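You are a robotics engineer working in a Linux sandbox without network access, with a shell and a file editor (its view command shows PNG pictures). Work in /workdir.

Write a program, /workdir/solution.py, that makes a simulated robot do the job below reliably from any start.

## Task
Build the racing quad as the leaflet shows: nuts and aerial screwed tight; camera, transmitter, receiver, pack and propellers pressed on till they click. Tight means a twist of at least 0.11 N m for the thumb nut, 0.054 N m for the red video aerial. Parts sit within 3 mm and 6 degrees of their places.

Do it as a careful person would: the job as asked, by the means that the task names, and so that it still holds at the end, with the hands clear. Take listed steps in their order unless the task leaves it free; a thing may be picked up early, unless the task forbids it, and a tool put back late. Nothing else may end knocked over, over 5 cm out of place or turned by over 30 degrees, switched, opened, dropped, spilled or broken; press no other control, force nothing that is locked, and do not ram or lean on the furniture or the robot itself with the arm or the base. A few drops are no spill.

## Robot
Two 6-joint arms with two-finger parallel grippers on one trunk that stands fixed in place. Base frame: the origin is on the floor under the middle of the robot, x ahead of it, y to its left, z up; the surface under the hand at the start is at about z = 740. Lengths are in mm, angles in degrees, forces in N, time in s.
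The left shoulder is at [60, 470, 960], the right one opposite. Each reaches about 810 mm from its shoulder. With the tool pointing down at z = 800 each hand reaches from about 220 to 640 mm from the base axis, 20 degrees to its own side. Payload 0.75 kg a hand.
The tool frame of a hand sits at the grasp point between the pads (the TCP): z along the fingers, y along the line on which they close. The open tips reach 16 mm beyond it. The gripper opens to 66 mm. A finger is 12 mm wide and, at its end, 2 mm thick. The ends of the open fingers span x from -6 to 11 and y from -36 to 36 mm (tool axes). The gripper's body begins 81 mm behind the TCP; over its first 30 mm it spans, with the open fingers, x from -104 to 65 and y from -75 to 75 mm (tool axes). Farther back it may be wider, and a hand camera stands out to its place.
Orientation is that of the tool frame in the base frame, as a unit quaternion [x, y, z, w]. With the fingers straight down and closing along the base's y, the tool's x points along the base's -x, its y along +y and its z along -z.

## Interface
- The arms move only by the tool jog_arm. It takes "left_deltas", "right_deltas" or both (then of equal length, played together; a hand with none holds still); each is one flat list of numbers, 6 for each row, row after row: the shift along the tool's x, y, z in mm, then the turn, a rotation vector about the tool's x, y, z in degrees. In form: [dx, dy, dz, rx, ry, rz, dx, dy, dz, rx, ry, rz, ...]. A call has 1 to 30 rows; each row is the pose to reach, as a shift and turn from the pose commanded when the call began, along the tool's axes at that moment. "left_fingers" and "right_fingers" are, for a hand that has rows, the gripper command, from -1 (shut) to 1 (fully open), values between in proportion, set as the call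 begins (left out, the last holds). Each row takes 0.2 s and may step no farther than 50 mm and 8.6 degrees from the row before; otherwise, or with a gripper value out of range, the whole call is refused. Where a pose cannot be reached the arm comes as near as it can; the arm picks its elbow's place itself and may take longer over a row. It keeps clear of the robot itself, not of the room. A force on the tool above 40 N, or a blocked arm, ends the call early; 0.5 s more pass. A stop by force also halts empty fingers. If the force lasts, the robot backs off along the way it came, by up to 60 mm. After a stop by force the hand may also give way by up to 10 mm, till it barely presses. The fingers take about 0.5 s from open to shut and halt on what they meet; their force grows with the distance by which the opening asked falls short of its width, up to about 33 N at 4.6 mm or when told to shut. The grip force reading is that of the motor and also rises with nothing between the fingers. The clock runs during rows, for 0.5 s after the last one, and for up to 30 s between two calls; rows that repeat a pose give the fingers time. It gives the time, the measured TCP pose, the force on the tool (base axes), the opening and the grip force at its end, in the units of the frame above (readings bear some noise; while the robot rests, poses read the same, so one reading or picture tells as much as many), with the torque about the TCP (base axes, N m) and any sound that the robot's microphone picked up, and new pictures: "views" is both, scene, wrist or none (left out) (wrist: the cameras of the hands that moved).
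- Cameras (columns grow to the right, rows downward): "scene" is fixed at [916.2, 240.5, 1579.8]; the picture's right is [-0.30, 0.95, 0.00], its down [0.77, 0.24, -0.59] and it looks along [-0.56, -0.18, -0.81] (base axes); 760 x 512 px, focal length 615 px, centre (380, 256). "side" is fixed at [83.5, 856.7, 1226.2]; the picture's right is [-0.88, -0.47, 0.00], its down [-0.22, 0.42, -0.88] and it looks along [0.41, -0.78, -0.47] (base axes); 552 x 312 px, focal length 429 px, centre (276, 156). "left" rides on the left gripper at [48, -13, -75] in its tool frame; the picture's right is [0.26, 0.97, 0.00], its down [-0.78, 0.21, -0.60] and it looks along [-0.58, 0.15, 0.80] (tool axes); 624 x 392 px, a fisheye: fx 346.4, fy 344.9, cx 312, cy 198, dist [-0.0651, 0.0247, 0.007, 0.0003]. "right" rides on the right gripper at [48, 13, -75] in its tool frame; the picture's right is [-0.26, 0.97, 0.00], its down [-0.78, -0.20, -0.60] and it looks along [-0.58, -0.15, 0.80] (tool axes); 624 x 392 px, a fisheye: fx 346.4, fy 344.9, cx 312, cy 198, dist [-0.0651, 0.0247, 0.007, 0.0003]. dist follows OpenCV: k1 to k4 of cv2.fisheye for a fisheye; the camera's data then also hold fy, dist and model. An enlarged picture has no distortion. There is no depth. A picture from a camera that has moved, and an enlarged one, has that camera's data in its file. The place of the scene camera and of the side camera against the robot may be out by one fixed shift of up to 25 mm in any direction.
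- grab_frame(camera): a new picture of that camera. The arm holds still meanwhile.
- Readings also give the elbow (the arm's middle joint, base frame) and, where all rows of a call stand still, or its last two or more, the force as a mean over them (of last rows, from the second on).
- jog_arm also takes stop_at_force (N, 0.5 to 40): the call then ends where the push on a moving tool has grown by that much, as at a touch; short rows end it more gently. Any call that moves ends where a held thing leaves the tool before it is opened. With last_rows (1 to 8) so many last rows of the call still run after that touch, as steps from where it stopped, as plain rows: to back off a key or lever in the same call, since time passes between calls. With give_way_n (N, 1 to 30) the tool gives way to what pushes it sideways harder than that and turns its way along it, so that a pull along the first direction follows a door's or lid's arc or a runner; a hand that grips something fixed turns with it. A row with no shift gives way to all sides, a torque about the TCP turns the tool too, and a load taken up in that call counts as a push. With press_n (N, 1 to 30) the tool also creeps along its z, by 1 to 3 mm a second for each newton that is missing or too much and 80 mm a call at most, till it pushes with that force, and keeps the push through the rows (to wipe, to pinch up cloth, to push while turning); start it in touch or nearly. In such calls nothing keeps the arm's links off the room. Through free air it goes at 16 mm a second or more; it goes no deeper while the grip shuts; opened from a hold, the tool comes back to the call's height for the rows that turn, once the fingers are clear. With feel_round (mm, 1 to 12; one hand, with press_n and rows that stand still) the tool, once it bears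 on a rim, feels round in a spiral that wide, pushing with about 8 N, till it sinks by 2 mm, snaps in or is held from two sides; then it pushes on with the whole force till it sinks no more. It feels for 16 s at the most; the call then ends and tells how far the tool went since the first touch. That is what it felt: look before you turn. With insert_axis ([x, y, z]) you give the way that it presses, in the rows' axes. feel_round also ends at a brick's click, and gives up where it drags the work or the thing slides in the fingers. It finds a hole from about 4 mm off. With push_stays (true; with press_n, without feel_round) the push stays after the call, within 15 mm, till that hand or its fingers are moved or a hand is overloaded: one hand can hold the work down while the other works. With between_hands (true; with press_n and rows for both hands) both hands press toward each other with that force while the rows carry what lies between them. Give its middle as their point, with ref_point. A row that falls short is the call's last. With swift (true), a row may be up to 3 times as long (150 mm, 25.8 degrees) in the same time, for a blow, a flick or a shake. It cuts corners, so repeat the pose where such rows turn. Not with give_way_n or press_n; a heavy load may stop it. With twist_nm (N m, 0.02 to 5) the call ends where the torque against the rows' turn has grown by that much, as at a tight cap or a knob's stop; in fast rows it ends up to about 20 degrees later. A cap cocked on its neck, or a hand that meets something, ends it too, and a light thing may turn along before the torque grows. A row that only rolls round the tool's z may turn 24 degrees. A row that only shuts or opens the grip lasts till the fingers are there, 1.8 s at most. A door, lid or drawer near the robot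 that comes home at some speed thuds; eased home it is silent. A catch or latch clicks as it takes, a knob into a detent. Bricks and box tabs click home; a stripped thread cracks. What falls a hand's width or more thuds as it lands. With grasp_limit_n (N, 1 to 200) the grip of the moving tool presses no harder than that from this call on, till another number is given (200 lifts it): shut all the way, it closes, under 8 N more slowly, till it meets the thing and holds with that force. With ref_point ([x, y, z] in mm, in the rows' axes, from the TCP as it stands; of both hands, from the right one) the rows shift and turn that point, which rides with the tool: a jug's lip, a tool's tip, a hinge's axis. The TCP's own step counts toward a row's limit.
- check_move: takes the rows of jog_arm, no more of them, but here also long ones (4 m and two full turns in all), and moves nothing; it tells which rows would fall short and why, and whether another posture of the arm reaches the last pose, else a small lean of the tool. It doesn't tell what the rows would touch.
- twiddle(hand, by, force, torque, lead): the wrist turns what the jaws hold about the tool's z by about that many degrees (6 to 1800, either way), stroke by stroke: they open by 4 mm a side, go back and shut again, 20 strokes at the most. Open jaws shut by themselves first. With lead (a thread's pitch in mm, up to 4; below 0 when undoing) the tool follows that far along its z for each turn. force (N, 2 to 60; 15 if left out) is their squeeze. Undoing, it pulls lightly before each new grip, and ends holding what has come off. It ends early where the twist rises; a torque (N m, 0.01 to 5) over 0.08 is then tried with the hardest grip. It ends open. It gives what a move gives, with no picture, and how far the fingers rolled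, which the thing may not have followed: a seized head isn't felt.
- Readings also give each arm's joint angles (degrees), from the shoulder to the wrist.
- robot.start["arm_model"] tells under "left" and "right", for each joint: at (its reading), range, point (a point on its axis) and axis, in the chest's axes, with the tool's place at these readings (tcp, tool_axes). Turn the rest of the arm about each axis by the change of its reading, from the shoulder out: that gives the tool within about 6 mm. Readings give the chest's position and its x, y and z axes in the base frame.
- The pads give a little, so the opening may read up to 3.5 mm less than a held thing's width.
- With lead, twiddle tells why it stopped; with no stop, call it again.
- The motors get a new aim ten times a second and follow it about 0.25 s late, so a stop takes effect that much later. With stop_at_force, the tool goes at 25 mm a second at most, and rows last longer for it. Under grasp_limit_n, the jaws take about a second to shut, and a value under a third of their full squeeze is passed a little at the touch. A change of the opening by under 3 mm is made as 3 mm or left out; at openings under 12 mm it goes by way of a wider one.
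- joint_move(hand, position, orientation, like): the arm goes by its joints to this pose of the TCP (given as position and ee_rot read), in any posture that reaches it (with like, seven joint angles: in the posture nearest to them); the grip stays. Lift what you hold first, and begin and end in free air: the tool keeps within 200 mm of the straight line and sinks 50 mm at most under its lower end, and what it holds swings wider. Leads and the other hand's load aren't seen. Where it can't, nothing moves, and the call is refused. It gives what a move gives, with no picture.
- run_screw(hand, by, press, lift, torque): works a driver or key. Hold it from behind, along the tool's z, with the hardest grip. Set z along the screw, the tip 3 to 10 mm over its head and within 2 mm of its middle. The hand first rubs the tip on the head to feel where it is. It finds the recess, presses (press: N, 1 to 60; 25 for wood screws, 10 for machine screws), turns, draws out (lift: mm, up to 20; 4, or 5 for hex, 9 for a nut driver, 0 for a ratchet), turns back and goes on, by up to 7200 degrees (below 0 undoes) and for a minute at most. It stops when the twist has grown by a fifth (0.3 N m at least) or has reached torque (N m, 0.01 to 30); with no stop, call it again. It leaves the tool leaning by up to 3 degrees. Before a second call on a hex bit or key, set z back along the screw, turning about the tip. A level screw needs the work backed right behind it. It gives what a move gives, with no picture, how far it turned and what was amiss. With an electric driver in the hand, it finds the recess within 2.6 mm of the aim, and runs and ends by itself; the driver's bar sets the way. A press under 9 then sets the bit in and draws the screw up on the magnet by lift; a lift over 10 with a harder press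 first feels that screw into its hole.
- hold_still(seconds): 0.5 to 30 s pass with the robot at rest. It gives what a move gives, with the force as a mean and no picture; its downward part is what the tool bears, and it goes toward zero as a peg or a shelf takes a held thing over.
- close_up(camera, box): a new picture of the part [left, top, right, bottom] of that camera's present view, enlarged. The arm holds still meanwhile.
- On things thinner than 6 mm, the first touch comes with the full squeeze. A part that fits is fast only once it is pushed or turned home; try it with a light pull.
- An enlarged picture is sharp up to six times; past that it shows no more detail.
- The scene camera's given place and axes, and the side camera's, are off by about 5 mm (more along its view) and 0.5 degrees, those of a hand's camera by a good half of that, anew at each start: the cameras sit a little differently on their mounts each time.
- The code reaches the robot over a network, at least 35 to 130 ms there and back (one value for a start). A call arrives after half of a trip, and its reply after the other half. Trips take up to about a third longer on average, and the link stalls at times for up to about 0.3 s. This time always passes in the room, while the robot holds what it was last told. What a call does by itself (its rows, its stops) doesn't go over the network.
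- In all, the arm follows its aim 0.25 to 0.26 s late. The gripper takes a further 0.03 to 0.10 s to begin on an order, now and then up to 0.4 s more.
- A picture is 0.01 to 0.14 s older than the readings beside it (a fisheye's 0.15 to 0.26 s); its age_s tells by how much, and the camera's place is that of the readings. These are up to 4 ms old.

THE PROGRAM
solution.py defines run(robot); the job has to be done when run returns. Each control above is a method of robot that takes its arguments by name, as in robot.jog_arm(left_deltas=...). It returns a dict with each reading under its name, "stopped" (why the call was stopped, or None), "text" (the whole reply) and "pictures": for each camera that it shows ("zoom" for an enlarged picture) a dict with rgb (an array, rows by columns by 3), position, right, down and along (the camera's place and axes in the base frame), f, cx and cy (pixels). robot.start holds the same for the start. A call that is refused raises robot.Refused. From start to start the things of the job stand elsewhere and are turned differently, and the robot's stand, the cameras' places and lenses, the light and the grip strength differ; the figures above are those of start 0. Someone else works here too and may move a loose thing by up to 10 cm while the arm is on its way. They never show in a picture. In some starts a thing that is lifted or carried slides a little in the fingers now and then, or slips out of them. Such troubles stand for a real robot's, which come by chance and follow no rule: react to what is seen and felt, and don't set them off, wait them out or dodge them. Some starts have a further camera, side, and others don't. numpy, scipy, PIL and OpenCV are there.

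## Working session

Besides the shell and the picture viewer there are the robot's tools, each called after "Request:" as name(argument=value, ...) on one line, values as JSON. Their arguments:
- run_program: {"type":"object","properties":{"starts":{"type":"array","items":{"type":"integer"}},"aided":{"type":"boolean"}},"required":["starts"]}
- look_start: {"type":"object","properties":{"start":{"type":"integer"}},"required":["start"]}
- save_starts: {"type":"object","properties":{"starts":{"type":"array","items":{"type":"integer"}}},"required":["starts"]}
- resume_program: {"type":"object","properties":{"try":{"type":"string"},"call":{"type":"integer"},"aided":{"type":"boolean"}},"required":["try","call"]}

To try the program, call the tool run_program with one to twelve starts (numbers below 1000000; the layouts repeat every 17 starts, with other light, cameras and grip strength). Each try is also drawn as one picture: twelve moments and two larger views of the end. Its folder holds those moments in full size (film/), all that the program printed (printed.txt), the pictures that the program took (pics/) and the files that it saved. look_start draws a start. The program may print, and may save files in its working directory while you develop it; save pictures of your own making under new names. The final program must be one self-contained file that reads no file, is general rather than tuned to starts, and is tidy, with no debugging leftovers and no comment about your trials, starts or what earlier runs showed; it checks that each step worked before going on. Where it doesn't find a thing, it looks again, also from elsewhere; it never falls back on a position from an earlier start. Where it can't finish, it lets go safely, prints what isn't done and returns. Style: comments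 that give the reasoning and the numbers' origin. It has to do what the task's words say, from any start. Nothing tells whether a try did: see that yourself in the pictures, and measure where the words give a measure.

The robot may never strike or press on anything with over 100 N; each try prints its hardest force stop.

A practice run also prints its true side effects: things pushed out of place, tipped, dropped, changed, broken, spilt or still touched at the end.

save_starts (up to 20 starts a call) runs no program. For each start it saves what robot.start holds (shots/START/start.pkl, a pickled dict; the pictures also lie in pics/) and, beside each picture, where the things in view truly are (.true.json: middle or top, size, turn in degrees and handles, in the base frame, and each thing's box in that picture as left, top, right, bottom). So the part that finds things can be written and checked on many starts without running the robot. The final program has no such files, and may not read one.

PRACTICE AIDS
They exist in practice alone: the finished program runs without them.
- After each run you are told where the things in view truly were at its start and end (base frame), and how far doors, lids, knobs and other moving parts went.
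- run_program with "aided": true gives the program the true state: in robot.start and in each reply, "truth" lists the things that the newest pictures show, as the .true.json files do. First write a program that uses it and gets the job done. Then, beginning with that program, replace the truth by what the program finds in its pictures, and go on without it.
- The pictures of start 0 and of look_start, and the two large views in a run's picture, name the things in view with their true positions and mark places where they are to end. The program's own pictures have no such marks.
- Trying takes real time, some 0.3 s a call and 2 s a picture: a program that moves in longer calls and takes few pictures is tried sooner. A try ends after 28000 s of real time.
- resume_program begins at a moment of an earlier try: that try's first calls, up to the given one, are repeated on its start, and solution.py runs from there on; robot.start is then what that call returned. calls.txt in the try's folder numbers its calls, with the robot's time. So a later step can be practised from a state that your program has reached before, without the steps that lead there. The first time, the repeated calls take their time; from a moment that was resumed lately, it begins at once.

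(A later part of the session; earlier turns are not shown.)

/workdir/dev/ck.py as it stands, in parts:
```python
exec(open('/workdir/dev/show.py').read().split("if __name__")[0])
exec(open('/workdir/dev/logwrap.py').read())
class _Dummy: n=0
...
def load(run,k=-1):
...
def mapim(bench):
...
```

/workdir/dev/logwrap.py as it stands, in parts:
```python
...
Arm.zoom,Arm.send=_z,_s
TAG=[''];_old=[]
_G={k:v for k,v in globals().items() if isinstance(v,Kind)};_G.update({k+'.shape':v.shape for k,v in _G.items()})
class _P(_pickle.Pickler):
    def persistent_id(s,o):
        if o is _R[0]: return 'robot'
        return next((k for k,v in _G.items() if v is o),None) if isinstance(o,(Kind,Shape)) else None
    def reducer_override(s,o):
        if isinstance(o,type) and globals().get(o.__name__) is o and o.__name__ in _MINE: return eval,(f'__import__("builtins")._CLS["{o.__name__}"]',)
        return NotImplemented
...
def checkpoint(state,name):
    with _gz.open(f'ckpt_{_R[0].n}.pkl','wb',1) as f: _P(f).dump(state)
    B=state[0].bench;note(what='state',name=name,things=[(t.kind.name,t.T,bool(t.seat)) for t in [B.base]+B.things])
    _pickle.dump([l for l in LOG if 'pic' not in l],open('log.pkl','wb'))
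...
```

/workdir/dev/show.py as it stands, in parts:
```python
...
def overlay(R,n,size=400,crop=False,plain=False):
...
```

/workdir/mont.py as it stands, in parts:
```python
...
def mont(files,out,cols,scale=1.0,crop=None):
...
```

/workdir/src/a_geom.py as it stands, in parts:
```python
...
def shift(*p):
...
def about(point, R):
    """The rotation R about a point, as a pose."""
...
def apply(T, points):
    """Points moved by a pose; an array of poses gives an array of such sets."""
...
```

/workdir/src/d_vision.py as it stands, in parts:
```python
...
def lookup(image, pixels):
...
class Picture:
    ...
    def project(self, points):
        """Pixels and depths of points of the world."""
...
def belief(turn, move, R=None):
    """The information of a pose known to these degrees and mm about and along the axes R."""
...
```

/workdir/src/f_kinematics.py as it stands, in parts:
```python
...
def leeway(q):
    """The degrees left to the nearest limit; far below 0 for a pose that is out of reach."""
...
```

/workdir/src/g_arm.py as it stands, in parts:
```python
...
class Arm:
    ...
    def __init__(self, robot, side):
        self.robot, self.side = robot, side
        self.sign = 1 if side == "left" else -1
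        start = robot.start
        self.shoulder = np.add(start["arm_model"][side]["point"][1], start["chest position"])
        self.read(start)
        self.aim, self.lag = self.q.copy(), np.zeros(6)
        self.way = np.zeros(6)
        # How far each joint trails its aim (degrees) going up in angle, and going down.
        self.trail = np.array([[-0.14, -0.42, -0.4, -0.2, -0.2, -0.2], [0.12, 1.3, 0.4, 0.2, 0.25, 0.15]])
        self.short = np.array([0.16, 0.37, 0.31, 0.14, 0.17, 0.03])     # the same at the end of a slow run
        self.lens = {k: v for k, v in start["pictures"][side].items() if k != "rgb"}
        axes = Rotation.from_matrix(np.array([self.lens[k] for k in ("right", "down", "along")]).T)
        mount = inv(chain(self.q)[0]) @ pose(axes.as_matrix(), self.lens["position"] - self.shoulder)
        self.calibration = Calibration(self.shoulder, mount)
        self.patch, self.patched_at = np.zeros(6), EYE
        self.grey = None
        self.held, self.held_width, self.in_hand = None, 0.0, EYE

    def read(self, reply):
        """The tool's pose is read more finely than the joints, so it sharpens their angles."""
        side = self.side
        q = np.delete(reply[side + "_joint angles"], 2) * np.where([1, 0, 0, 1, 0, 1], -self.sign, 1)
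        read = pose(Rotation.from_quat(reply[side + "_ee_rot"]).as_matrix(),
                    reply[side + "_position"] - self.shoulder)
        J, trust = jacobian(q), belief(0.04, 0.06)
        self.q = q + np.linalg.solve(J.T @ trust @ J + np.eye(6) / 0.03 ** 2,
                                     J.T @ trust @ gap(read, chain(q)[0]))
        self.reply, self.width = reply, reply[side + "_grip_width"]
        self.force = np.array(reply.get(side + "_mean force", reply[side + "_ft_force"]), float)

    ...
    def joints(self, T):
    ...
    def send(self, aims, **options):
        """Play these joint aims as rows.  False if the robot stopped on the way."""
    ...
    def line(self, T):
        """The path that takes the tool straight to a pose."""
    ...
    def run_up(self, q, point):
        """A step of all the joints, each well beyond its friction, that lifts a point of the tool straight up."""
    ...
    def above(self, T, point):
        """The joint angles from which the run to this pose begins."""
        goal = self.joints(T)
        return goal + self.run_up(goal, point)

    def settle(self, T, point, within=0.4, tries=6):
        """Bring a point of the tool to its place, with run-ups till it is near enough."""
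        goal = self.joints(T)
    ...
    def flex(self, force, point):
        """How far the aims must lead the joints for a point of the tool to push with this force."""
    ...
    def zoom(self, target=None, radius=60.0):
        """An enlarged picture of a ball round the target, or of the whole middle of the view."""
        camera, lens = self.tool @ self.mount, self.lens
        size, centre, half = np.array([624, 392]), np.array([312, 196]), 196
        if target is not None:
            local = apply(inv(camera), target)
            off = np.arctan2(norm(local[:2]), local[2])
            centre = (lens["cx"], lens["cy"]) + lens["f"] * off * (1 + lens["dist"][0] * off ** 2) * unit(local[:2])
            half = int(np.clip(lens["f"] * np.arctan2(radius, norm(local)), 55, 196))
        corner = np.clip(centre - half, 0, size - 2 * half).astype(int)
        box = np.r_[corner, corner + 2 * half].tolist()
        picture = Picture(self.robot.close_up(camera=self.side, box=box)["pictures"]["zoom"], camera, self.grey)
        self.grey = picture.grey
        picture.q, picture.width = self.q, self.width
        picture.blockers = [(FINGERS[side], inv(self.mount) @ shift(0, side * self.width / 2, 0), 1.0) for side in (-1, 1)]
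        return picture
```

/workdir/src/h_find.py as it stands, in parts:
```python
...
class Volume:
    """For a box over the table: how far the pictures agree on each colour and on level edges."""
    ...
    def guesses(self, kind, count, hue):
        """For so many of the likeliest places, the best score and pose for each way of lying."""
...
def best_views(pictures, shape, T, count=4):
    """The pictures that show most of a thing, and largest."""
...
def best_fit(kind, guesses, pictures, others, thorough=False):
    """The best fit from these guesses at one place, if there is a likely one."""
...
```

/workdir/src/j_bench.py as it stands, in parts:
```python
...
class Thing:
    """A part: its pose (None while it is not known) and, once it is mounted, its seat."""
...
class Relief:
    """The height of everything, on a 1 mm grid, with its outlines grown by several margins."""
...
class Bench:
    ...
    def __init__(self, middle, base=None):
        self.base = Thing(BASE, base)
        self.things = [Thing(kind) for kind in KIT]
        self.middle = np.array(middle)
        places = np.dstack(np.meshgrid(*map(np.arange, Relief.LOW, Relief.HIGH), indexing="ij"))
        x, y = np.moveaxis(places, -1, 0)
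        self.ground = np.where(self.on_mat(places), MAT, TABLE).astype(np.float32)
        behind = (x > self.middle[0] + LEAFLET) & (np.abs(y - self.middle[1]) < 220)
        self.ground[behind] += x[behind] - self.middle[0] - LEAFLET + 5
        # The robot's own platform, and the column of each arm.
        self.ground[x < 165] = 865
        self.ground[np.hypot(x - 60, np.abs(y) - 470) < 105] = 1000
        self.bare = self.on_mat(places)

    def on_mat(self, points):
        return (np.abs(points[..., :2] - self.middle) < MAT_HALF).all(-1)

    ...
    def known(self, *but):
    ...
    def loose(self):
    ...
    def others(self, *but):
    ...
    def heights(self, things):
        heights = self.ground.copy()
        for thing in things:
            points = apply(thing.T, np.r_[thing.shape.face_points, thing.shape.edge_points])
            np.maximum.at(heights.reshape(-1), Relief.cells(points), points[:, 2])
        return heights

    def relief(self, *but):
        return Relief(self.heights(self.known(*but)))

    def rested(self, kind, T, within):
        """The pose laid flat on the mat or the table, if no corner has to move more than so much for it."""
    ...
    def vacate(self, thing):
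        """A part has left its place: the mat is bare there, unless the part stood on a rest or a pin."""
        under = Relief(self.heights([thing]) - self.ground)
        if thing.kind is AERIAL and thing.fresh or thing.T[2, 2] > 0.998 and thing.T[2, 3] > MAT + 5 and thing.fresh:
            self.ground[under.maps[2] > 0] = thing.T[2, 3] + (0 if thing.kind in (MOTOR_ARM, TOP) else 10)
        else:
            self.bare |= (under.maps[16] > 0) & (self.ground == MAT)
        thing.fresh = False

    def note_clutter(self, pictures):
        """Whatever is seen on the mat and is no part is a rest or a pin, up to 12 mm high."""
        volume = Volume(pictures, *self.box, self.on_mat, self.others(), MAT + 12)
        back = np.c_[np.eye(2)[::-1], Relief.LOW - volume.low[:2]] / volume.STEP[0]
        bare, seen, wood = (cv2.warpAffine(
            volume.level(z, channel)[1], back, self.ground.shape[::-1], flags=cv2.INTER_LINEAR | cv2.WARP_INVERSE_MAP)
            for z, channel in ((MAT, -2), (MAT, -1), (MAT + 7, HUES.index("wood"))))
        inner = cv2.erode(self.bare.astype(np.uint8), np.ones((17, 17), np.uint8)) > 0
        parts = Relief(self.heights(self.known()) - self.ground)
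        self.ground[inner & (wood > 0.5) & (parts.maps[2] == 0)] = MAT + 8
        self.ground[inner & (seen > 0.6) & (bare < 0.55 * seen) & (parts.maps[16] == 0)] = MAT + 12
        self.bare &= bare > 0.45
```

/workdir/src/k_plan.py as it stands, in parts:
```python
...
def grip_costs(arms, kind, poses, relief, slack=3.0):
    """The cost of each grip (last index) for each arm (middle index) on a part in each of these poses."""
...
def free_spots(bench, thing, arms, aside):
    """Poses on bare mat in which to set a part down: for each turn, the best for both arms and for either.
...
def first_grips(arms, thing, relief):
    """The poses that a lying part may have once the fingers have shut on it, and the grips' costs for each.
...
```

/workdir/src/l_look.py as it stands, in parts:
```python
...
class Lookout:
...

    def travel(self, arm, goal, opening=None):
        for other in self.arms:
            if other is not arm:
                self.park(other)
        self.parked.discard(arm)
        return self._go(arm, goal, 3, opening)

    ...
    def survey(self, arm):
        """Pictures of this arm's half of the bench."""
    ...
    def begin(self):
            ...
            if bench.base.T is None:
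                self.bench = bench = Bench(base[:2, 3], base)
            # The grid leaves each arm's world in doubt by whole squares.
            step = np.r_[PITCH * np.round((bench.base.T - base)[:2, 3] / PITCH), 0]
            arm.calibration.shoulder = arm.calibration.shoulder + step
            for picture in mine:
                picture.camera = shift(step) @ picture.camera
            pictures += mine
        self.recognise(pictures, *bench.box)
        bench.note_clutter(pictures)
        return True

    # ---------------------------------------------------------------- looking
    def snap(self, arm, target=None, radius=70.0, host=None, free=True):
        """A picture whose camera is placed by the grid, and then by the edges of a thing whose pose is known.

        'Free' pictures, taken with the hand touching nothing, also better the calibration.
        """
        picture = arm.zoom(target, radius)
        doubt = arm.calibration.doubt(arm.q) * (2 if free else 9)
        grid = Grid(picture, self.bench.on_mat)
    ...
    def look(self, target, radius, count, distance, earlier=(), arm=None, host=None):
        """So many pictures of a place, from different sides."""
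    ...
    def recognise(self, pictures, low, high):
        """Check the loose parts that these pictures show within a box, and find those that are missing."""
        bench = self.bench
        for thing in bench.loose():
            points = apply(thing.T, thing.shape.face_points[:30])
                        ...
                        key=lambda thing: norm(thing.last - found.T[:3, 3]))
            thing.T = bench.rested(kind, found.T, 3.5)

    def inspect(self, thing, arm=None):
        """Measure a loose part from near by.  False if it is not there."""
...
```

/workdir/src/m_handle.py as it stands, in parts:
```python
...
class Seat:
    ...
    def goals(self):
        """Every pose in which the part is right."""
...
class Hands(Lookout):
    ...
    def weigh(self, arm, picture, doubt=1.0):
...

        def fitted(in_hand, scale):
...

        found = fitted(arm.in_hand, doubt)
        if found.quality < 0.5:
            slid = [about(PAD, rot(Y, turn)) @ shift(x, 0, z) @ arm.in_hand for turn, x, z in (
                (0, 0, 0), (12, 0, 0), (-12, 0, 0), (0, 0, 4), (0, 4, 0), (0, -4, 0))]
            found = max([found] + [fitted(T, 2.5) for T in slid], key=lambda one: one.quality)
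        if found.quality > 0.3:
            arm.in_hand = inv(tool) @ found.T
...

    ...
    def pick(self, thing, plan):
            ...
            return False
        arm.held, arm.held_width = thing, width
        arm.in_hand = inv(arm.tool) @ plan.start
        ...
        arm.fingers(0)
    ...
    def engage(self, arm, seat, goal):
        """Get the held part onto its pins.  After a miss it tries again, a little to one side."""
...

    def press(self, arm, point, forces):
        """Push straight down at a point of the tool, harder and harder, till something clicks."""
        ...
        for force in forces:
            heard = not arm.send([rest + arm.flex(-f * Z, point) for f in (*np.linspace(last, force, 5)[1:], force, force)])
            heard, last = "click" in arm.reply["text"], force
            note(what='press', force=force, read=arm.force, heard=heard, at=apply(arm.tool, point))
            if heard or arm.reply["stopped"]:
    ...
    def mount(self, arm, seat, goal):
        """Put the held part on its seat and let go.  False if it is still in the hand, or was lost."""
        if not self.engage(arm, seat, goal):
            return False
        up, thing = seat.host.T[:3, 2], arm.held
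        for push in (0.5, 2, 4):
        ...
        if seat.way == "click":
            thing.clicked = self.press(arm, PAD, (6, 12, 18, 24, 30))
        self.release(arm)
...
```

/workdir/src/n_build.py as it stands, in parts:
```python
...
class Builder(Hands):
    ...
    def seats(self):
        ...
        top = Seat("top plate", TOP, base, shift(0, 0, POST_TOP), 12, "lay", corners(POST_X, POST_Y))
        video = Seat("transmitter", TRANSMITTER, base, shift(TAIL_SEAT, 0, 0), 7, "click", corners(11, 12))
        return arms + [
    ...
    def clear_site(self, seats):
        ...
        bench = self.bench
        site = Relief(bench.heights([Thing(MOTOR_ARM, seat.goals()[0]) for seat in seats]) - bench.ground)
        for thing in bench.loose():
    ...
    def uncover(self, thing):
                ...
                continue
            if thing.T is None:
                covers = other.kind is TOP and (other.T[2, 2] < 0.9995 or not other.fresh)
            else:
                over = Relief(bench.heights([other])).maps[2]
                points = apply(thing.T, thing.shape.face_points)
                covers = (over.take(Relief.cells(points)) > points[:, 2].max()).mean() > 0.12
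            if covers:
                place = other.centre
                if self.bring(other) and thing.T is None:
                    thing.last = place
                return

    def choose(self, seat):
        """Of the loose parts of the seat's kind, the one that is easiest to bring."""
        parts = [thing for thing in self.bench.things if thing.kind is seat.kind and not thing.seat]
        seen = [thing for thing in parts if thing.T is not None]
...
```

```bash
cd /workdir && python3 dev/show.py 017_start2 138 160 | cut -c1-150; grep -v '^ \|^Trace' runs/017_start2/printed.txt | head -12; cat > /tmp/t.py <<'EOF'
exec(open('/workdir/dev/ck.py').read())
b,seats=load('017_start6');B=b.bench
t=next(t for t in B.things if t.kind is TRANSMITTER);print(t.T)
cv2.imwrite('pics/m.png',mapim(B))
rel=B.relief(t);s,f=first_grips(b.arms,t,rel);print(f.min((0,2)))
print(grip_costs(b.arms,TRANSMITTER,seats[6].goals(),rel,.5).min((0,2)))
g=free_spots(B,t,b.arms,False);print(len(g));c=grip_costs(b.arms,TRANSMITTER,g,rel);print(np.isfinite(c).any(2).sum(0))
EOF
python3 /tmp/t.py; python3 dev/show.py 017_start6 440 560 | cut -c1-120 | tail -3;  sed -n 1,300p src/h_find.py
```

```text
143 hover q=0.81 off=[-0.0 -0.0 -0.0 0.09 -0.11 0.13]
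149 grip width=11.9 expected=13.1
151 weigh q=0.4 kind=motor arm ih=[-173.3 1.6 -34.1 -57.1 2.0 0.9]
missing []
top plate False ('left', 3.7, False) 51
top plate False ('right', 0.1, True) 69
motor arm True ('left', 4.2, False) 92
motor arm True ('right', 1.0, True) 112
motor arm OK
motor arm True ('left', 0.7, True) 140
numpy/linalg/_linalg.py:2431: RuntimeWarning: invalid value encountered in det
numpy.linalg.LinAlgError: SVD did not converge

cpu 51 MB 382
/workdir/runs/017_start6/ckpt_581.pkl
[[ -0.    -0.41  -0.91 492.24]
 [ -0.     0.91  -0.41  40.74]
 [  1.    -0.    -0.   760.1 ]
 [  0.     0.     0.     1.  ]]
[inf inf]
[ inf 1.32]
450
[361 418]
488 weigh q=0.69 kind=flight controller ih=[-179.7 -0.5 -0.0 3.9 -0.3 18.2]
488 down misses=[-0.02 -0.03 0.56 0.04 0.04 0.63] force=[-0.3 -0.5 6.0]
494 check q=0.74 misses=[-0.39 -0.07 -0.01 0.41 0.09 0.16] turn=0.5
# ============================================================================
# Finding things.  Pictures from several sides are laid over each other, level
# by level, so that colours and edges add up where they truly are.  Each way in
# which a part can lie is tried against that, and the best tries are then fitted.
# ============================================================================
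HUES = ("red", "orange", "yellow", "gold", "green", "blue", "purple", "wood", "cream", "white", "carbon", "any")
WAYS = 6                                # level edges are told apart in steps of 30 degrees


class Kind:
    """A kind of part.  'turns' is how often it looks alike in a turn about its z; 0 if round."""

    def __init__(self, name, shape, telltale, balance, turns=1, either_end=False, grips=()):
        self.name, self.shape, self.turns = name, shape, turns
        self.grips = Grips(shape, grips) if grips else None
        self.telltale, self.balance = HUES.index(telltale), np.array(balance, float)
        self.likes = [pose(rot(Z, k * 360 / max(turns, 1))) for k in range(max(turns, 1))]
        self.likes += [about(self.balance, rot(X, 180))] * either_end
        self.rests, self.aliases = self._rests(), self._aliases()
        self.templates = [self._template(rest) for rest in self.rests]

    def _rests(self):
        """The poses in which it lies still: upright, or on a low face of its hull that its weight falls within."""
        planes = ConvexHull(self.shape.vertices - self.balance).equations
        feet = -planes[:, :3] * planes[:, 3:]
        planes = planes[(feet @ planes[:, :3].T + planes[:, 3]).max(1) < 0.02]
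        planes = planes[(planes[:, 3] > 1.6 * planes[:, 3].max() - 2) | (planes[:, 2] < -0.99)]
        downs = []
        for plane in planes[np.argsort(0.1 * planes[:, 2] - planes[:, 3])]:
            if all(self.tilt_between(plane[:3], down) > 25 for down in downs):
                downs.append(plane[:3])
        return [self.grounded(align(down, -Z)) for down in sorted(downs, key=lambda down: down[2])]

    def _aliases(self):
        """The turns that lay the largest solid roughly on itself; only details tell them apart."""
        corners = max((solid.vertices for solid in self.shape.solids), key=lambda v: np.ptp(v, axis=0).prod())
        size, middle, aliases = np.ptp(corners, axis=0), (corners.min(0) + corners.max(0)) / 2, [EYE]
        for R in Rotation.create_group("O").as_matrix():
            if np.abs(np.abs(R) @ size - size).max() < 5.5 and all(self.apart(about(middle, R), T) > 3 for T in aliases):
                aliases.append(about(middle, R))
        return aliases[1:]

    def tilt_between(self, a, b):
        """The angle between two directions of the part, as far as it can be told."""
        return min(angle(c, b) if self.turns else abs(angle(c, Z) - angle(b, Z))
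                   for c in (like[:3, :3] @ a for like in self.likes))

    def grounded(self, R):
        """The pose, so turned, that has its balance over the origin and its lowest point at z = 0."""
        x, y, _ = R @ self.balance
        return pose(R, (-x, -y, -(self.shape.vertices @ R[2]).min()))

    def settled(self, T, ground):
        """The nearest pose in which it lies still on level ground of this height."""
        up = T[2, :3]
        ups = [like[:3, :3] @ rest[2, :3] for like in self.likes for rest in self.rests]
        if not self.turns:
            ups = [rot(Z, heading(up) - heading(u)) @ u for u in ups]
        T = about(apply(T, self.balance), align(T[:3, :3] @ min(ups, key=lambda u: angle(u, up)), Z)) @ T
        return shift(0, 0, ground - apply(T, self.shape.vertices)[:, 2].min()) @ T

    def apart(self, A, B):
        """The mm between two poses, with their difference in turn counted at the part's rim."""
        turn = min(turn_of(R) if self.turns else angle(R[2], Z)
                   for R in (A[:3, :3].T @ (B @ like)[:3, :3] for like in self.likes))
        return norm(apply(A, self.balance) - apply(B, self.balance)) + np.radians(turn) * self.shape.radius

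    def _template(self, rest):
        """What shows from above: points, their colours (-1 on edges), the edges' ways, weights."""
        shape, up = self.shape, rest[2, :3]
        hues = np.array([HUES.index({"black": "carbon"}.get(name, name if name in HUES else "any"))
                         for name in COLOURS])[shape.face_colours]
        faces = np.nonzero(shape.face_normals @ up > -0.1)[0]
        faces = faces[~shape.hides((shape.face_points + 0.5 * shape.face_normals)[faces], 900 * up)]
        facing = shape.edge_normals @ up
        edges = np.nonzero((np.abs(shape.edge_along @ up) < 0.5) & np.where(
            shape.edge_sharp | shape.edge_printed, facing.max(0) > 0.4, facing[0] * facing[1] <= 0))[0][:200]
        edges = edges[~shape.hides(shape.edge_points[edges], 900 * up)][:70]
        # Each colour and each way of the edges is a group, and every group has to be borne out.
        patches = [faces[hues[faces] == hue] for hue in np.unique(hues[faces])]
        shares = np.sqrt([len(patch) for patch in patches])
        patches = [patch[:int(50 * share / shares.sum()) + 1] for patch, share in zip(patches, shares)]
        faces = np.concatenate(patches)
        lengthwise = np.abs(shape.edge_along[edges] @ rest[0, :3]) > 0.7
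        groups = np.r_[hues[faces], -1 - lengthwise]
        members = groups[:, None] == np.unique(groups)
        return dict(points=np.r_[shape.face_points[faces], shape.edge_points[edges]],
                    hues=np.r_[hues[faces], np.full(len(edges), -1)],
                    ways=np.r_[np.zeros((len(faces), 3)), shape.edge_along[edges]],
                    means=(members / members.sum(0) / 255).astype(np.float32), shares=members.sum(0) / len(groups))


class Volume:
    """For a box over the table: how far the pictures agree on each colour and on level edges."""

    STEP = np.array([2.0, 2.0, 3.0])

    def __init__(self, pictures, low, high, on_mat, others=(), top=TABLE + 90):
        self.low = np.r_[low, TABLE + 3]
        self.size = ((np.r_[high, top] - self.low) / self.STEP).astype(int) + 1
        nx, ny, nz = self.size
        maps = [self._maps(picture, on_mat, others) for picture in pictures]
        self.cells = np.zeros((nz, ny, nx, len(HUES) + WAYS + 2), np.uint8)
        for k in range(nz):
            total = np.zeros(self.cells.shape[1:], np.float32)
            for picture, layers in zip(pictures, maps):
                self._add(total, picture, layers, self.low + (0, 0, k * self.STEP[2]))
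            self.cells[k] = 255 * total / (total[..., -1:] + 12)
        self.strides = np.array(self.cells.strides[2::-1])

    @staticmethod
    def _oddness(rgb, mat, wood, blur):
        """How much each pixel differs from the ground around it, be that mat or wood."""
        tone, odd = np.log(rgb + 0.03), np.ones(mat.shape, np.float32)
        for ground in (g for g in (mat, wood) if g.sum() > 50):
            around = np.median(tone[ground][::7], axis=0)
            for tolerance in (0.3, 0.12, 0):
                off = tone - around
                miss = np.abs(off.mean(2)) + 3 * off.std(2)
                plain = (ground & (miss < tolerance)).astype(np.float32)
                around = around + cv2.blur(off * plain[..., None], (blur, blur)) \
                    / (cv2.blur(plain, (blur, blur)) + 0.02)[..., None]
            odd[ground] = np.clip(miss / 0.15 - 0.6, 0, 1)[ground]
        return odd

    def _maps(self, picture, on_mat, others):
        """At half size: the colours, the edges, the bare mat, and last what each pixel counts."""
        pixels = np.dstack(np.meshgrid(*(np.arange(0, n, 2, np.float32) for n in picture.size)))
        rays, hsv = picture.rays(pixels), picture.colour_at(pixels)
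        reach = (picture.camera[2, 3] - MAT) / np.maximum(-rays[..., 2], 0.05)
        scale = picture.f / np.percentile(reach, 25)
        seen = (picture.open_view(others)[::2, ::2] > 0) & (rays[..., 2] < -0.05)
        floor = picture.on_level(pixels, MAT)
        mat = on_mat(floor)
        near = (floor[..., :2] > self.low[:2] - 10).all(-1) & (likeness(hsv, COLOUR_INDEX["wood"]) > 0.1)
        odd = self._oddness(picture.balanced[::2, ::2], seen & mat, seen & ~mat & near, int(40 * scale))
        maps = [likeness(hsv, COLOUR_INDEX[name]) * (odd if name in ("cream", "white", "wood") else 1) for name in HUES[:-1]]
        maps.append(odd)
        spread = np.ones((int(1.2 * scale) | 1,) * 2, np.uint8)
        for k in range(WAYS):
            way = rot(Z, k * 180 / WAYS)[:, 0] @ picture.camera[:3, :3]
            along = unit(way[:2] - way[2] * (pixels - picture.middle) / picture.f)
            strength = picture.edge_strength(pixels, along[..., ::-1] * (-1, 1), 1.0 if scale < 3 else 2.0) ** 2
            maps.append(cv2.dilate((strength / (strength + 0.12 ** 2)).astype(np.float32), spread))
        maps += [mat * (1 - odd), np.ones_like(odd)]
        worth = seen * np.minimum(picture.f / reach / 1.6, 1) ** 2 * unit(rays)[..., 2] ** 2
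        maps = (np.dstack(maps) * (255 * worth)[..., None]).astype(np.uint8)
        return [np.ascontiguousarray(maps[..., k:k + 4]) for k in range(0, maps.shape[2], 4)]

    def _add(self, total, picture, layers, origin):
        """Add a picture to one level, as far as 330 mm from under its camera."""
        eye = picture.camera[:3, 3]
        (x0, y0), (x1, y1) = (np.clip((eye[:2] + d - origin[:2]) // self.STEP[:2], 0, self.size[:2]).astype(int)
                              for d in (-330, 330))
        if x0 == x1 or y0 == y1:
            return
        lens = np.array([[picture.f, 0, picture.middle[0]], [0, picture.f, picture.middle[1]], [0, 0, 2]])
        H = lens @ picture.camera[:3, :3].T @ np.c_[self.STEP * X, self.STEP * Y, origin + self.STEP * (x0, y0, 0) - eye]
        for k, layer in enumerate(layers):
            total[y0:y1, x0:x1, 4 * k:4 * k + 4] += cv2.warpPerspective(
                layer, H, (x1 - x0, y1 - y0), flags=cv2.INTER_LINEAR | cv2.WARP_INVERSE_MAP)

    def level(self, z, channel):
        """The x, y of a level's cells, and what one channel holds there (0 to 1)."""
        places = self.low[:2] + self.STEP[:2] * np.dstack(np.meshgrid(*(np.arange(n) for n in self.size[:2])))
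        return places, self.cells[self._level(z), :, :, channel] / 255

    def _level(self, z):
        return int(np.clip(round((z - self.low[2]) / self.STEP[2]), 0, self.size[2] - 1))

    def _index(self, template, T):
        """Where the template's points lie in the cells, for each of these poses."""
        cells = np.rint((apply(T, template["points"]) - self.low) / self.STEP).astype(int)
        cells[..., 2] = np.clip(cells[..., 2], 0, self.size[2] - 1)
        ways = template["ways"] @ np.swapaxes(T[..., :3, :3], -1, -2)
        ways = np.rint(np.arctan2(ways[..., 1], ways[..., 0]) * WAYS / np.pi).astype(int) % WAYS
        return cells @ self.strides + np.where(template["hues"] < 0, len(HUES) + ways, template["hues"])

    def _score(self, template, index):
        return np.exp(np.log(self.cells.take(index, mode="clip") @ template["means"] + 0.02) @ template["shares"])

    def _sweep(self, kind, rest, template, patch, hue):
        """The best try of all turns and heights that put a colour of the part on a patch of cells."""
        told = template["points"][template["hues"] == hue]
        told = told if len(told) else template["points"]
        x, y, z = apply(rest, told[np.linalg.norm(told - told.mean(0), axis=1).argmin()])
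        period = 360 if rest[2, 2] < 0.99 else 360 / kind.turns if kind.turns else 1
        turned = pose(spin(2, np.arange(0, period, min(15, 500 / kind.shape.radius)))) @ shift(-x, -y, 0) @ rest
        tries = []
        for ground in TABLE + 4.5 * np.arange(5):
            shown = self.cells[self._level(ground + z), patch[:, 1], patch[:, 0], hue]
            cells = patch[shown >= 0.4 * shown.max()]
            T = shift(*self.low[:2], ground) @ turned
            scores = self._score(template, (cells @ self.strides[:2])[:, None, None] + self._index(template, T))
            cell, k = np.unravel_index(scores.argmax(), scores.shape)
            tries.append((scores.max(), shift(*cells[cell] * self.STEP[:2], 0) @ T[k], template))
        return max(tries, key=lambda one: one[0])

    def _climb(self, kind, T, template):
        """Better a try by random steps that shrink."""
        rng = np.random.default_rng(0)
        for size in (1, 1, 0.8, 0.6, 0.4):
            steps = size * rng.normal(size=(120, 6)) * (0.1, 0.1, 0.08, 1.5, 1.5, 2)
            centre = apply(T, kind.balance)
            turns = Rotation.from_rotvec(steps[:, :3]).as_matrix()
            scores = self._score(template, self._index(template, pose(turns, centre + steps[:, 3:] - turns @ centre) @ T))
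            best = np.argsort(-scores)[:10]
            step = steps[best].mean(0)
            T = shift(step[3:]) @ about(centre, exp_rot(step[:3])) @ T
        return scores[best].mean(), T

    def _patches(self, hue, top):
        """The cells within 13 mm of each peak of a colour below a height, strongest first."""
        levels = self.cells[:self._level(top) + 1, :, :, hue].astype(np.float32)
        shown = np.max([cv2.GaussianBlur(level, (0, 0), 1.2) - 0.8 * cv2.blur(level, (31, 31)) for level in levels], 0)
        around = np.argwhere(np.hypot(*np.mgrid[-7:8, -7:8]) < 6.6) - 7
        for _ in range(30):
            _, value, _, peak = cv2.minMaxLoc(shown)
            if value < 35:
                return
            cv2.circle(shown, peak, 6, 0, -1)
            yield np.clip(peak + around, 0, self.size[:2] - 1)

    def guesses(self, kind, count, hue):
        """For so many of the likeliest places, the best score and pose for each way of lying."""
        places = [sorted((self._sweep(kind, *pair, patch, hue) for pair in zip(kind.rests, kind.templates)),
                         key=lambda one: -one[0]) for patch in self._patches(hue, MAT + 5 + kind.shape.vertices[:, 2].max())]
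        kept = []
        for tries in sorted(places, key=lambda tries: -tries[0][0]):
            if len(kept) < count and all(kind.apart(tries[0][1], other[0][1]) > 12 for other in kept):
                kept.append([one for one in tries if one[0] > 0.75 * tries[0][0]])
        return [sorted((self._climb(kind, *one[1:]) for one in tries), key=lambda one: -one[0]) for tries in kept]


def best_views(pictures, shape, T, count=4):
    """The pictures that show most of a thing, and largest."""
    points = apply(T, shape.face_points[:30])
    worth = [p.shows(points).mean() * min(p.f / norm(points.mean(0) - p.camera[:3, 3]), 5) for p in pictures]
    return [pictures[i] for i in np.argsort(worth)[::-1][:count] if worth[i] > 0.3 * max(worth)]


def overlaps(shape, T, others):
    """Whether a thing would reach well into one of the others."""
    points = shape.face_points[:150] - 1.5 * shape.face_normals[:150]
    points = apply(T, points[shape.depth(points) < -1])
    return any((other.depth(apply(inv(at), points)) < -0.7).mean() > 0.05 for other, at in others)


def nearby(shape, T, others, reach=80):
    centre = apply(T, shape.centre)
    return [(other, at) for other, at in others if norm(apply(at, other.centre) - centre) < reach + other.radius]


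def best_fit(kind, guesses, pictures, others, thorough=False):
    """The best fit from these guesses at one place, if there is a likely one."""
    near = nearby(kind.shape, guesses[0], others)
    pictures = best_views(pictures, kind.shape, guesses[0])

    def worth(found):
        # The more edges a pose explains, the better; and a part seldom lies on its back.
        quality = found.quality + 0.02 * np.trunc(1.25 * found.T[2, 2]) - overlaps(kind.shape, found.T, near)
        return (quality - 0.3) * found.length ** 0.7

    def fitted(T, reach):
        found = fit(kind.shape, T, pictures, belief(8, 3), reach, near, 300)
        found.T = max((found.T @ like for like in kind.likes), key=lambda T: round(T[2, 2], 3))
        return found

    best = max((fitted(T, 4) for T in guesses), key=worth)
    for _ in range(2 if thorough else 1):
        if best.quality > 0.33:
            best = max([best] + [fitted(best.T @ alias, 3) for alias in kind.aliases], key=worth)
    return best if best.quality > 0.43 and worth(best) > 0 else None


def find_all(kinds, pictures, low, high, on_mat, others):
    """Pairs of kind and fit for as many of these parts as the pictures show within a box.

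    Large parts come first and are then masked, since they smear their colour far around.
    The last pass looks at whatever is left over, for parts that hide their telltale colour.
    """
    found, others, wanted = [], list(others), list(kinds)
    for least, hue in ((25, None), (0, None), (0, None), (0, HUES.index("any"))):
        now = collections.Counter(kind for kind in wanted if kind.shape.radius > least)
        if not now:
            continue
        volume, fits = Volume(pictures, low, high, on_mat, others), []
        for kind, count in now.items():
            places = volume.guesses(kind, count + 3, hue or kind.telltale)
            enough = max([0.3] + [0.65 * tries[0][0] for tries in places])
            fits += [(kind, best_fit(kind, [T for _, T in tries[:4]], pictures, others))
                     for tries in places if tries[0][0] > enough]
        for kind, one in sorted((pair for pair in fits if pair[1]), key=lambda pair: -pair[1].quality):
            if kind in wanted and not overlaps(kind.shape, one.T, nearby(kind.shape, one.T, others)):
                wanted.remove(kind)
                found.append((kind, one))
                others.append((kind.shape, one.T))
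    return found
```

View /workdir/pics/m.png

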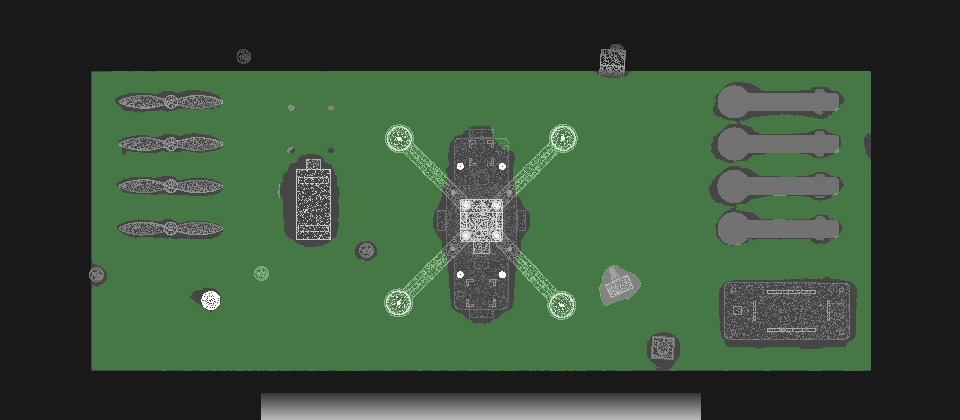

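```bash
cd /workdir && cat > /tmp/t.py <<'EOF'
exec(open('/workdir/dev/ck.py').read())
ims=[overlay(Run('017_start2'),151,420)]
for run in ('017_start6','017_start13'):
    R=Run(run);b,seats=load(run,0);B=b.bench
    # true place from later state
    T=None
    for n in R.notes:
        if n['what']=='state':
            for k,TT,s in n['things']:
                if k=='transmitter' and TT is not None and not s and T is None: T=TT
    print(run,T is not None,[ (l['n']) for l in R.pics if l['tag']=='transmitter'][:32])
    pics=[R.pic(l) for l in R.pics if l['tag']=='begin' and l['blockers']]
    c=T[:3,3] if T is not None else np.array([510,354,749])+np.r_[B.middle-(480,-50),0]
    for p in best_views(pics,TRANSMITTER.shape,shift(c) if T is None else T):
        u=p.project(c)[0].astype(int);u=np.clip(u,50,573);ims.append(cv2.resize(p.rgb[u[1]-50:u[1]+50,u[0]-50:u[0]+50,::-1],(210,210),interpolation=cv2.INTER_CUBIC))
    v=Volume(pics,*B.box,B.on_mat,B.others())
    for hue in (TRANSMITTER.telltale,HUES.index('any')):
        for tries in v.guesses(TRANSMITTER,4,hue):
            f=best_fit(TRANSMITTER,[t for _,t in tries[:4]],pics,B.others());print(hue,round(tries[0][0],2),tries[0][1][:3,3]-c,f and round(f.quality,2))
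a=np.zeros((420,420+210*4,3),np.uint8);a[:,:420]=ims[0]
for i,m in enumerate(ims[1:9]): a[210*(i//4):210*(i//4)+210,420+210*(i%4):630+210*(i%4)]=m
cv2.imwrite('pics/m.png',a)
EOF
python3 /tmp/t.py
```

```text
/workdir/runs/017_start6/ckpt_46.pkl
017_start6 True [498, 500, 502, 504, 506, 508, 510, 512, 514, 516, 518, 520, 523, 525, 527, 529, 531, 533, 535, 537, 539, 541, 543, 545, 547, 549, 551, 553, 555, 557, 559, 561]
3 0.62 [-1.18  0.39 -2.92] None
3 0.58 [-298.75 -300.47   20.16] None
11 0.62 [  97.22 -332.21   12.79] None
11 0.5 [-75.52 128.02  -5.31] None
11 0.46 [ -67.5  -468.15   -8.46] None
11 0.45 [-112.76 -475.98   -2.44] None
/workdir/runs/017_start13/ckpt_46.pkl
017_start13 False [408, 410, 412, 414, 417, 419, 421, 423, 425, 427, 429, 431, 434, 436, 438, 440, 442, 444, 446, 448, 450, 452, 454, 456, 459, 461, 463, 465, 473, 477, 482, 484]
3 0.52 [-264.4  -549.48   11.1 ] None
3 0.51 [-254.51 -243.99   28.98] None
3 0.48 [-120.09  -67.84    8.08] None
3 0.41 [-223.11 -814.39   10.93] None
11 0.49 [ -76.21 -132.11    8.87] None
11 0.49 [-122.24  -69.25   12.58] None
11 0.46 [ -33.08 -135.17    5.3 ] None
11 0.41 [-77.94 -75.23   7.42] None
```

View /workdir/pics/m.png

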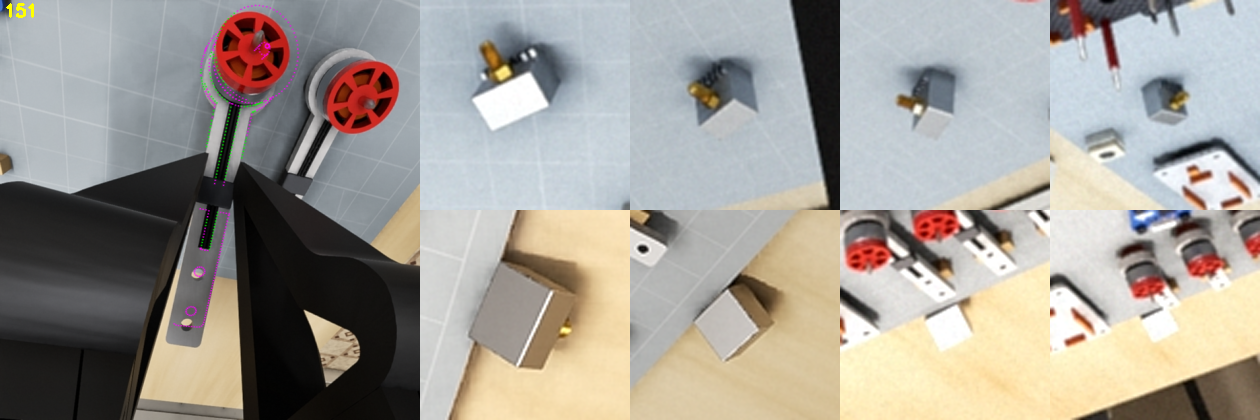

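```bash
cd /workdir && python3 - <<'EOF'
exec(open('dev/ed.py').read())
# memory
sub('h','''        volume, fits = Volume(pictures, low, high, on_mat, others), []
        for kind, count in now.items():
            places = volume.guesses(kind, count + 3, hue or kind.telltale)
''','''        volume = Volume(pictures, low, high, on_mat, others, MAT + (81 if AERIAL in now else 51))
        guesses, fits = {kind: volume.guesses(kind, count + 3, hue or kind.telltale) for kind, count in now.items()}, []
        del volume
        for kind, places in guesses.items():
''')
sub('h','others=(), top=TABLE + 90):','others, top):')
# search at the start
cut('l','''        self.recognise(pictures, *bench.box)
        bench.note_clutter''','''    # ---------------------------------------------------------------- looking''','''        self.recognise(pictures, *bench.box)
        if len(bench.loose()) < len(KIT):
            pictures = self.sweep() + pictures[::2]
            self.recognise(pictures, *bench.box)
        bench.note_clutter(pictures)
        return True

''')
cut('l','''        if thing.T is None:
            pictures = []
            for arm, x, y''',None,'''        if thing.T is None:
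            self.recognise(self.sweep(), low, high)
        return thing.T is not None

    def sweep(self):
        """Pictures of the whole bench, nearer than those of the survey."""
        pictures = []
        for arm in sorted(self.arms, key=lambda arm: arm in self.parked):
            for x, y in itertools.product((-150, -20, 100), (390, 280, 170, 50)):
                target = np.r_[self.bench.middle + (x, (440 - y if x == -20 else y) * arm.sign), MAT]
                pictures += self.look(target, 200, 1, 250, pictures[-2:], arm)
        return pictures


''')
sub('l','''            thing.T = bench.rested(kind, found.T, 3.5)
''','''            thing.T = bench.rested(kind, found.T, 3.5)
            bench.explain(thing)
''')
sub('j','''        self.bare = self.on_mat(places)

''','''        self.bare = self.on_mat(places)
        self.strange = np.zeros_like(self.bare)

''')
sub('j','''        heights = self.ground.copy()
''','''        heights = np.where(self.strange, np.maximum(self.ground, MAT + 12), self.ground)
''')
sub('j','''        self.ground[inner & (seen > 0.6) & (bare < 0.55 * seen) & (parts.maps[16] == 0)] = MAT + 12
        self.bare &= bare > 0.45
''','''        self.strange = inner & (seen > 0.6) & (bare < 0.55 * seen) & (parts.maps[16] == 0)
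        self.bare &= bare > 0.45

    def explain(self, thing):
        """A part that is found late may be what was taken for clutter."""
        self.strange &= self.footprint([thing]).maps[16] == 0
''')
sub('j','''    def relief(self, *but):''','''    def footprint(self, things):
        """How far these things stand out from the ground."""
        return Relief(self.heights(things) - self.heights([]))

    def relief(self, *but):''')
sub('j','under = Relief(self.heights([thing]) - self.ground)','under = self.footprint([thing])')
sub('j','parts = Relief(self.heights(self.known()) - self.ground)','parts = self.footprint(self.known())')
sub('n','site = Relief(bench.heights([Thing(MOTOR_ARM, seat.goals()[0]) for seat in seats]) - bench.ground)','site = bench.footprint([Thing(MOTOR_ARM, seat.goals()[0]) for seat in seats])')
# unreachable goals
sub('l','''    def travel(self, arm, goal, opening=None):
''','''    def travel(self, arm, goal, opening=None):
        if leeway(goal) < -1:
            return False
''')
sub('g','''        goal = self.joints(T)
        return goal + self.run_up(goal, point)
''','''        goal = self.joints(T)
        return goal + self.run_up(goal, point) if leeway(goal) > 0 else goal
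''')
sub('g','''        goal = self.joints(T)
        step = self.run_up(goal, point)
''','''        goal = self.joints(T)
        if leeway(goal) < 0:
            return False
        step = self.run_up(goal, point)
''')
# wider in-hand search
cut('m','''        if found.quality < 0.5:
            slid''','''        if found.quality > 0.3:''','''        if found.quality < max(0.5, arm.weighed - 0.15):
            # It may have swung round between the pads, or slid along them.
            swings = [about(PAD, rot(Y, turn)) for turn in range(-48, 49, 8)]
            slides = [shift(x, 0, z) for x in (-6, 0, 6) for z in (-5, 0, 5)]
            start = arm.in_hand
            for moves in (swings, slides, swings[4:9]):
                best = max((fitted(move @ start, 2.5) for move in moves), key=lambda one: one.quality)
                start = inv(tool) @ best.T
                found = best if best.quality > found.quality + 0.03 else found
                if found.quality > 0.6:
                    break
        arm.weighed = found.quality
''')
sub('g','self.held, self.held_width, self.in_hand = None, 0.0, EYE','self.held, self.held_width, self.in_hand, self.weighed = None, 0.0, EYE, 0.0')
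sub('m','arm.held, arm.held_width = thing, width','arm.held, arm.held_width, arm.weighed = thing, width, 0.0')
sub('m','''            heard = not arm.send([rest + arm.flex(-f * Z, point) for f in (*np.linspace(last, force, 5)[1:], force, force)])
            heard, last = "click" in arm.reply["text"], force
''','''            arm.send([rest + arm.flex(-f * Z, point) for f in (*np.linspace(last, force, 5)[1:], force, force)])
            heard, last = arm.snaps > before, force
''')
sub('m','def press(self, arm, point, forces):','def press(self, arm, point, forces, before):')
sub('m','thing.clicked = self.press(arm, PAD, (6, 12, 18, 24, 30))','thing.clicked = arm.snaps > before or self.press(arm, PAD, (6, 12, 18, 24, 30), before)')
sub('m','''        if not self.engage(arm, seat, goal):
            return False
        up, thing''','''        before = arm.snaps
        if not self.engage(arm, seat, goal):
            return False
        up, thing''')
sub('g','''        self.read(start)
''','''        self.snaps = 0                  # how many clicks were heard while it moved
        self.read(start)
''')
sub('g','''        self.force = np.array(''','''        self.snaps += any(sound in str(reply.get("heard")) for sound in ("snap", "click"))
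        self.force = np.array(''')
s=open('dev/logwrap.py').read()
s=s.replace("TAG=[''];_old=[]","""TAG=[''];_old=[]
import fcntl as _fc,ctypes as _ct,os as _os,random as _rd
_trim=_ct.CDLL(None).malloc_trim;_trim(0);_fa=find_all
def find_all(*a):
    try: f=open(f'/tmp/lock{_rd.randrange(3)}','a')
    except OSError: return _fa(*a)
    with f:
        _fc.flock(f,_fc.LOCK_EX);r=_fa(*a);_trim(0);return r""").replace("    B=state[0].bench;note","    _trim(0);B=state[0].bench;note")
open('dev/logwrap.py','w').write(s)
EOF
cat > /tmp/t.py <<'EOF'
exec(open('/workdir/dev/ck.py').read())
# top plate model against close pictures
R=Run('017_start0');R2=Run('017_start13')
items=[]
for RR,lo in ((R,640),(R2,640)):
    st=[n for n in RR.notes if n['what']=='state'];Tf=next(T for k,T,s in st[-1]['things'] if k=='top plate');T0=next(T for k,T,s in st[-2]['things'] if k=='top plate')
    for l in RR.pics:
        if l['tag']=='top plate' and l['width']>60:
            p=RR.pic(l);f=max((fit(TOP.shape,T,[p],belief(2,2),3,(),900) for T in (Tf,T0)),key=lambda f:f.quality)
            if f.quality>.55: items.append((p,f.T))
print(len(items))
ims=[]
for p,T in items[:4]+items[-2:]:
    for z,x0 in ((3,-70),(3,30)):
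        g=np.dstack(np.meshgrid(np.arange(x0,x0+40,.2),np.arange(-32,32,.2),[z]));im=lookup(p.rgb,p.project(apply(T,g.reshape(-1,3)))[0]).reshape(*g.shape[:2],3)[:,:,::-1].copy()
        for x in range(x0,x0+40,5): cv2.line(im,((x-x0)*5,150),((x-x0)*5,170 if x%10==0 else 160),(255,0,0))
        for sx,sy in SIGNS: cv2.circle(im,(int((sx*POST_X-x0)*5),int((sy*POST_Y+32)*5)),11,(0,255,0))
        for x in (-63.2,62.2,42.4,56): cv2.line(im,(round((x-x0)*5),120),(round((x-x0)*5),140),(0,0,255))
        ims.append(im)
mont(ims,'pics/m.png',6,1)
EOF
python3 /tmp/t.py
```

```text
8
```

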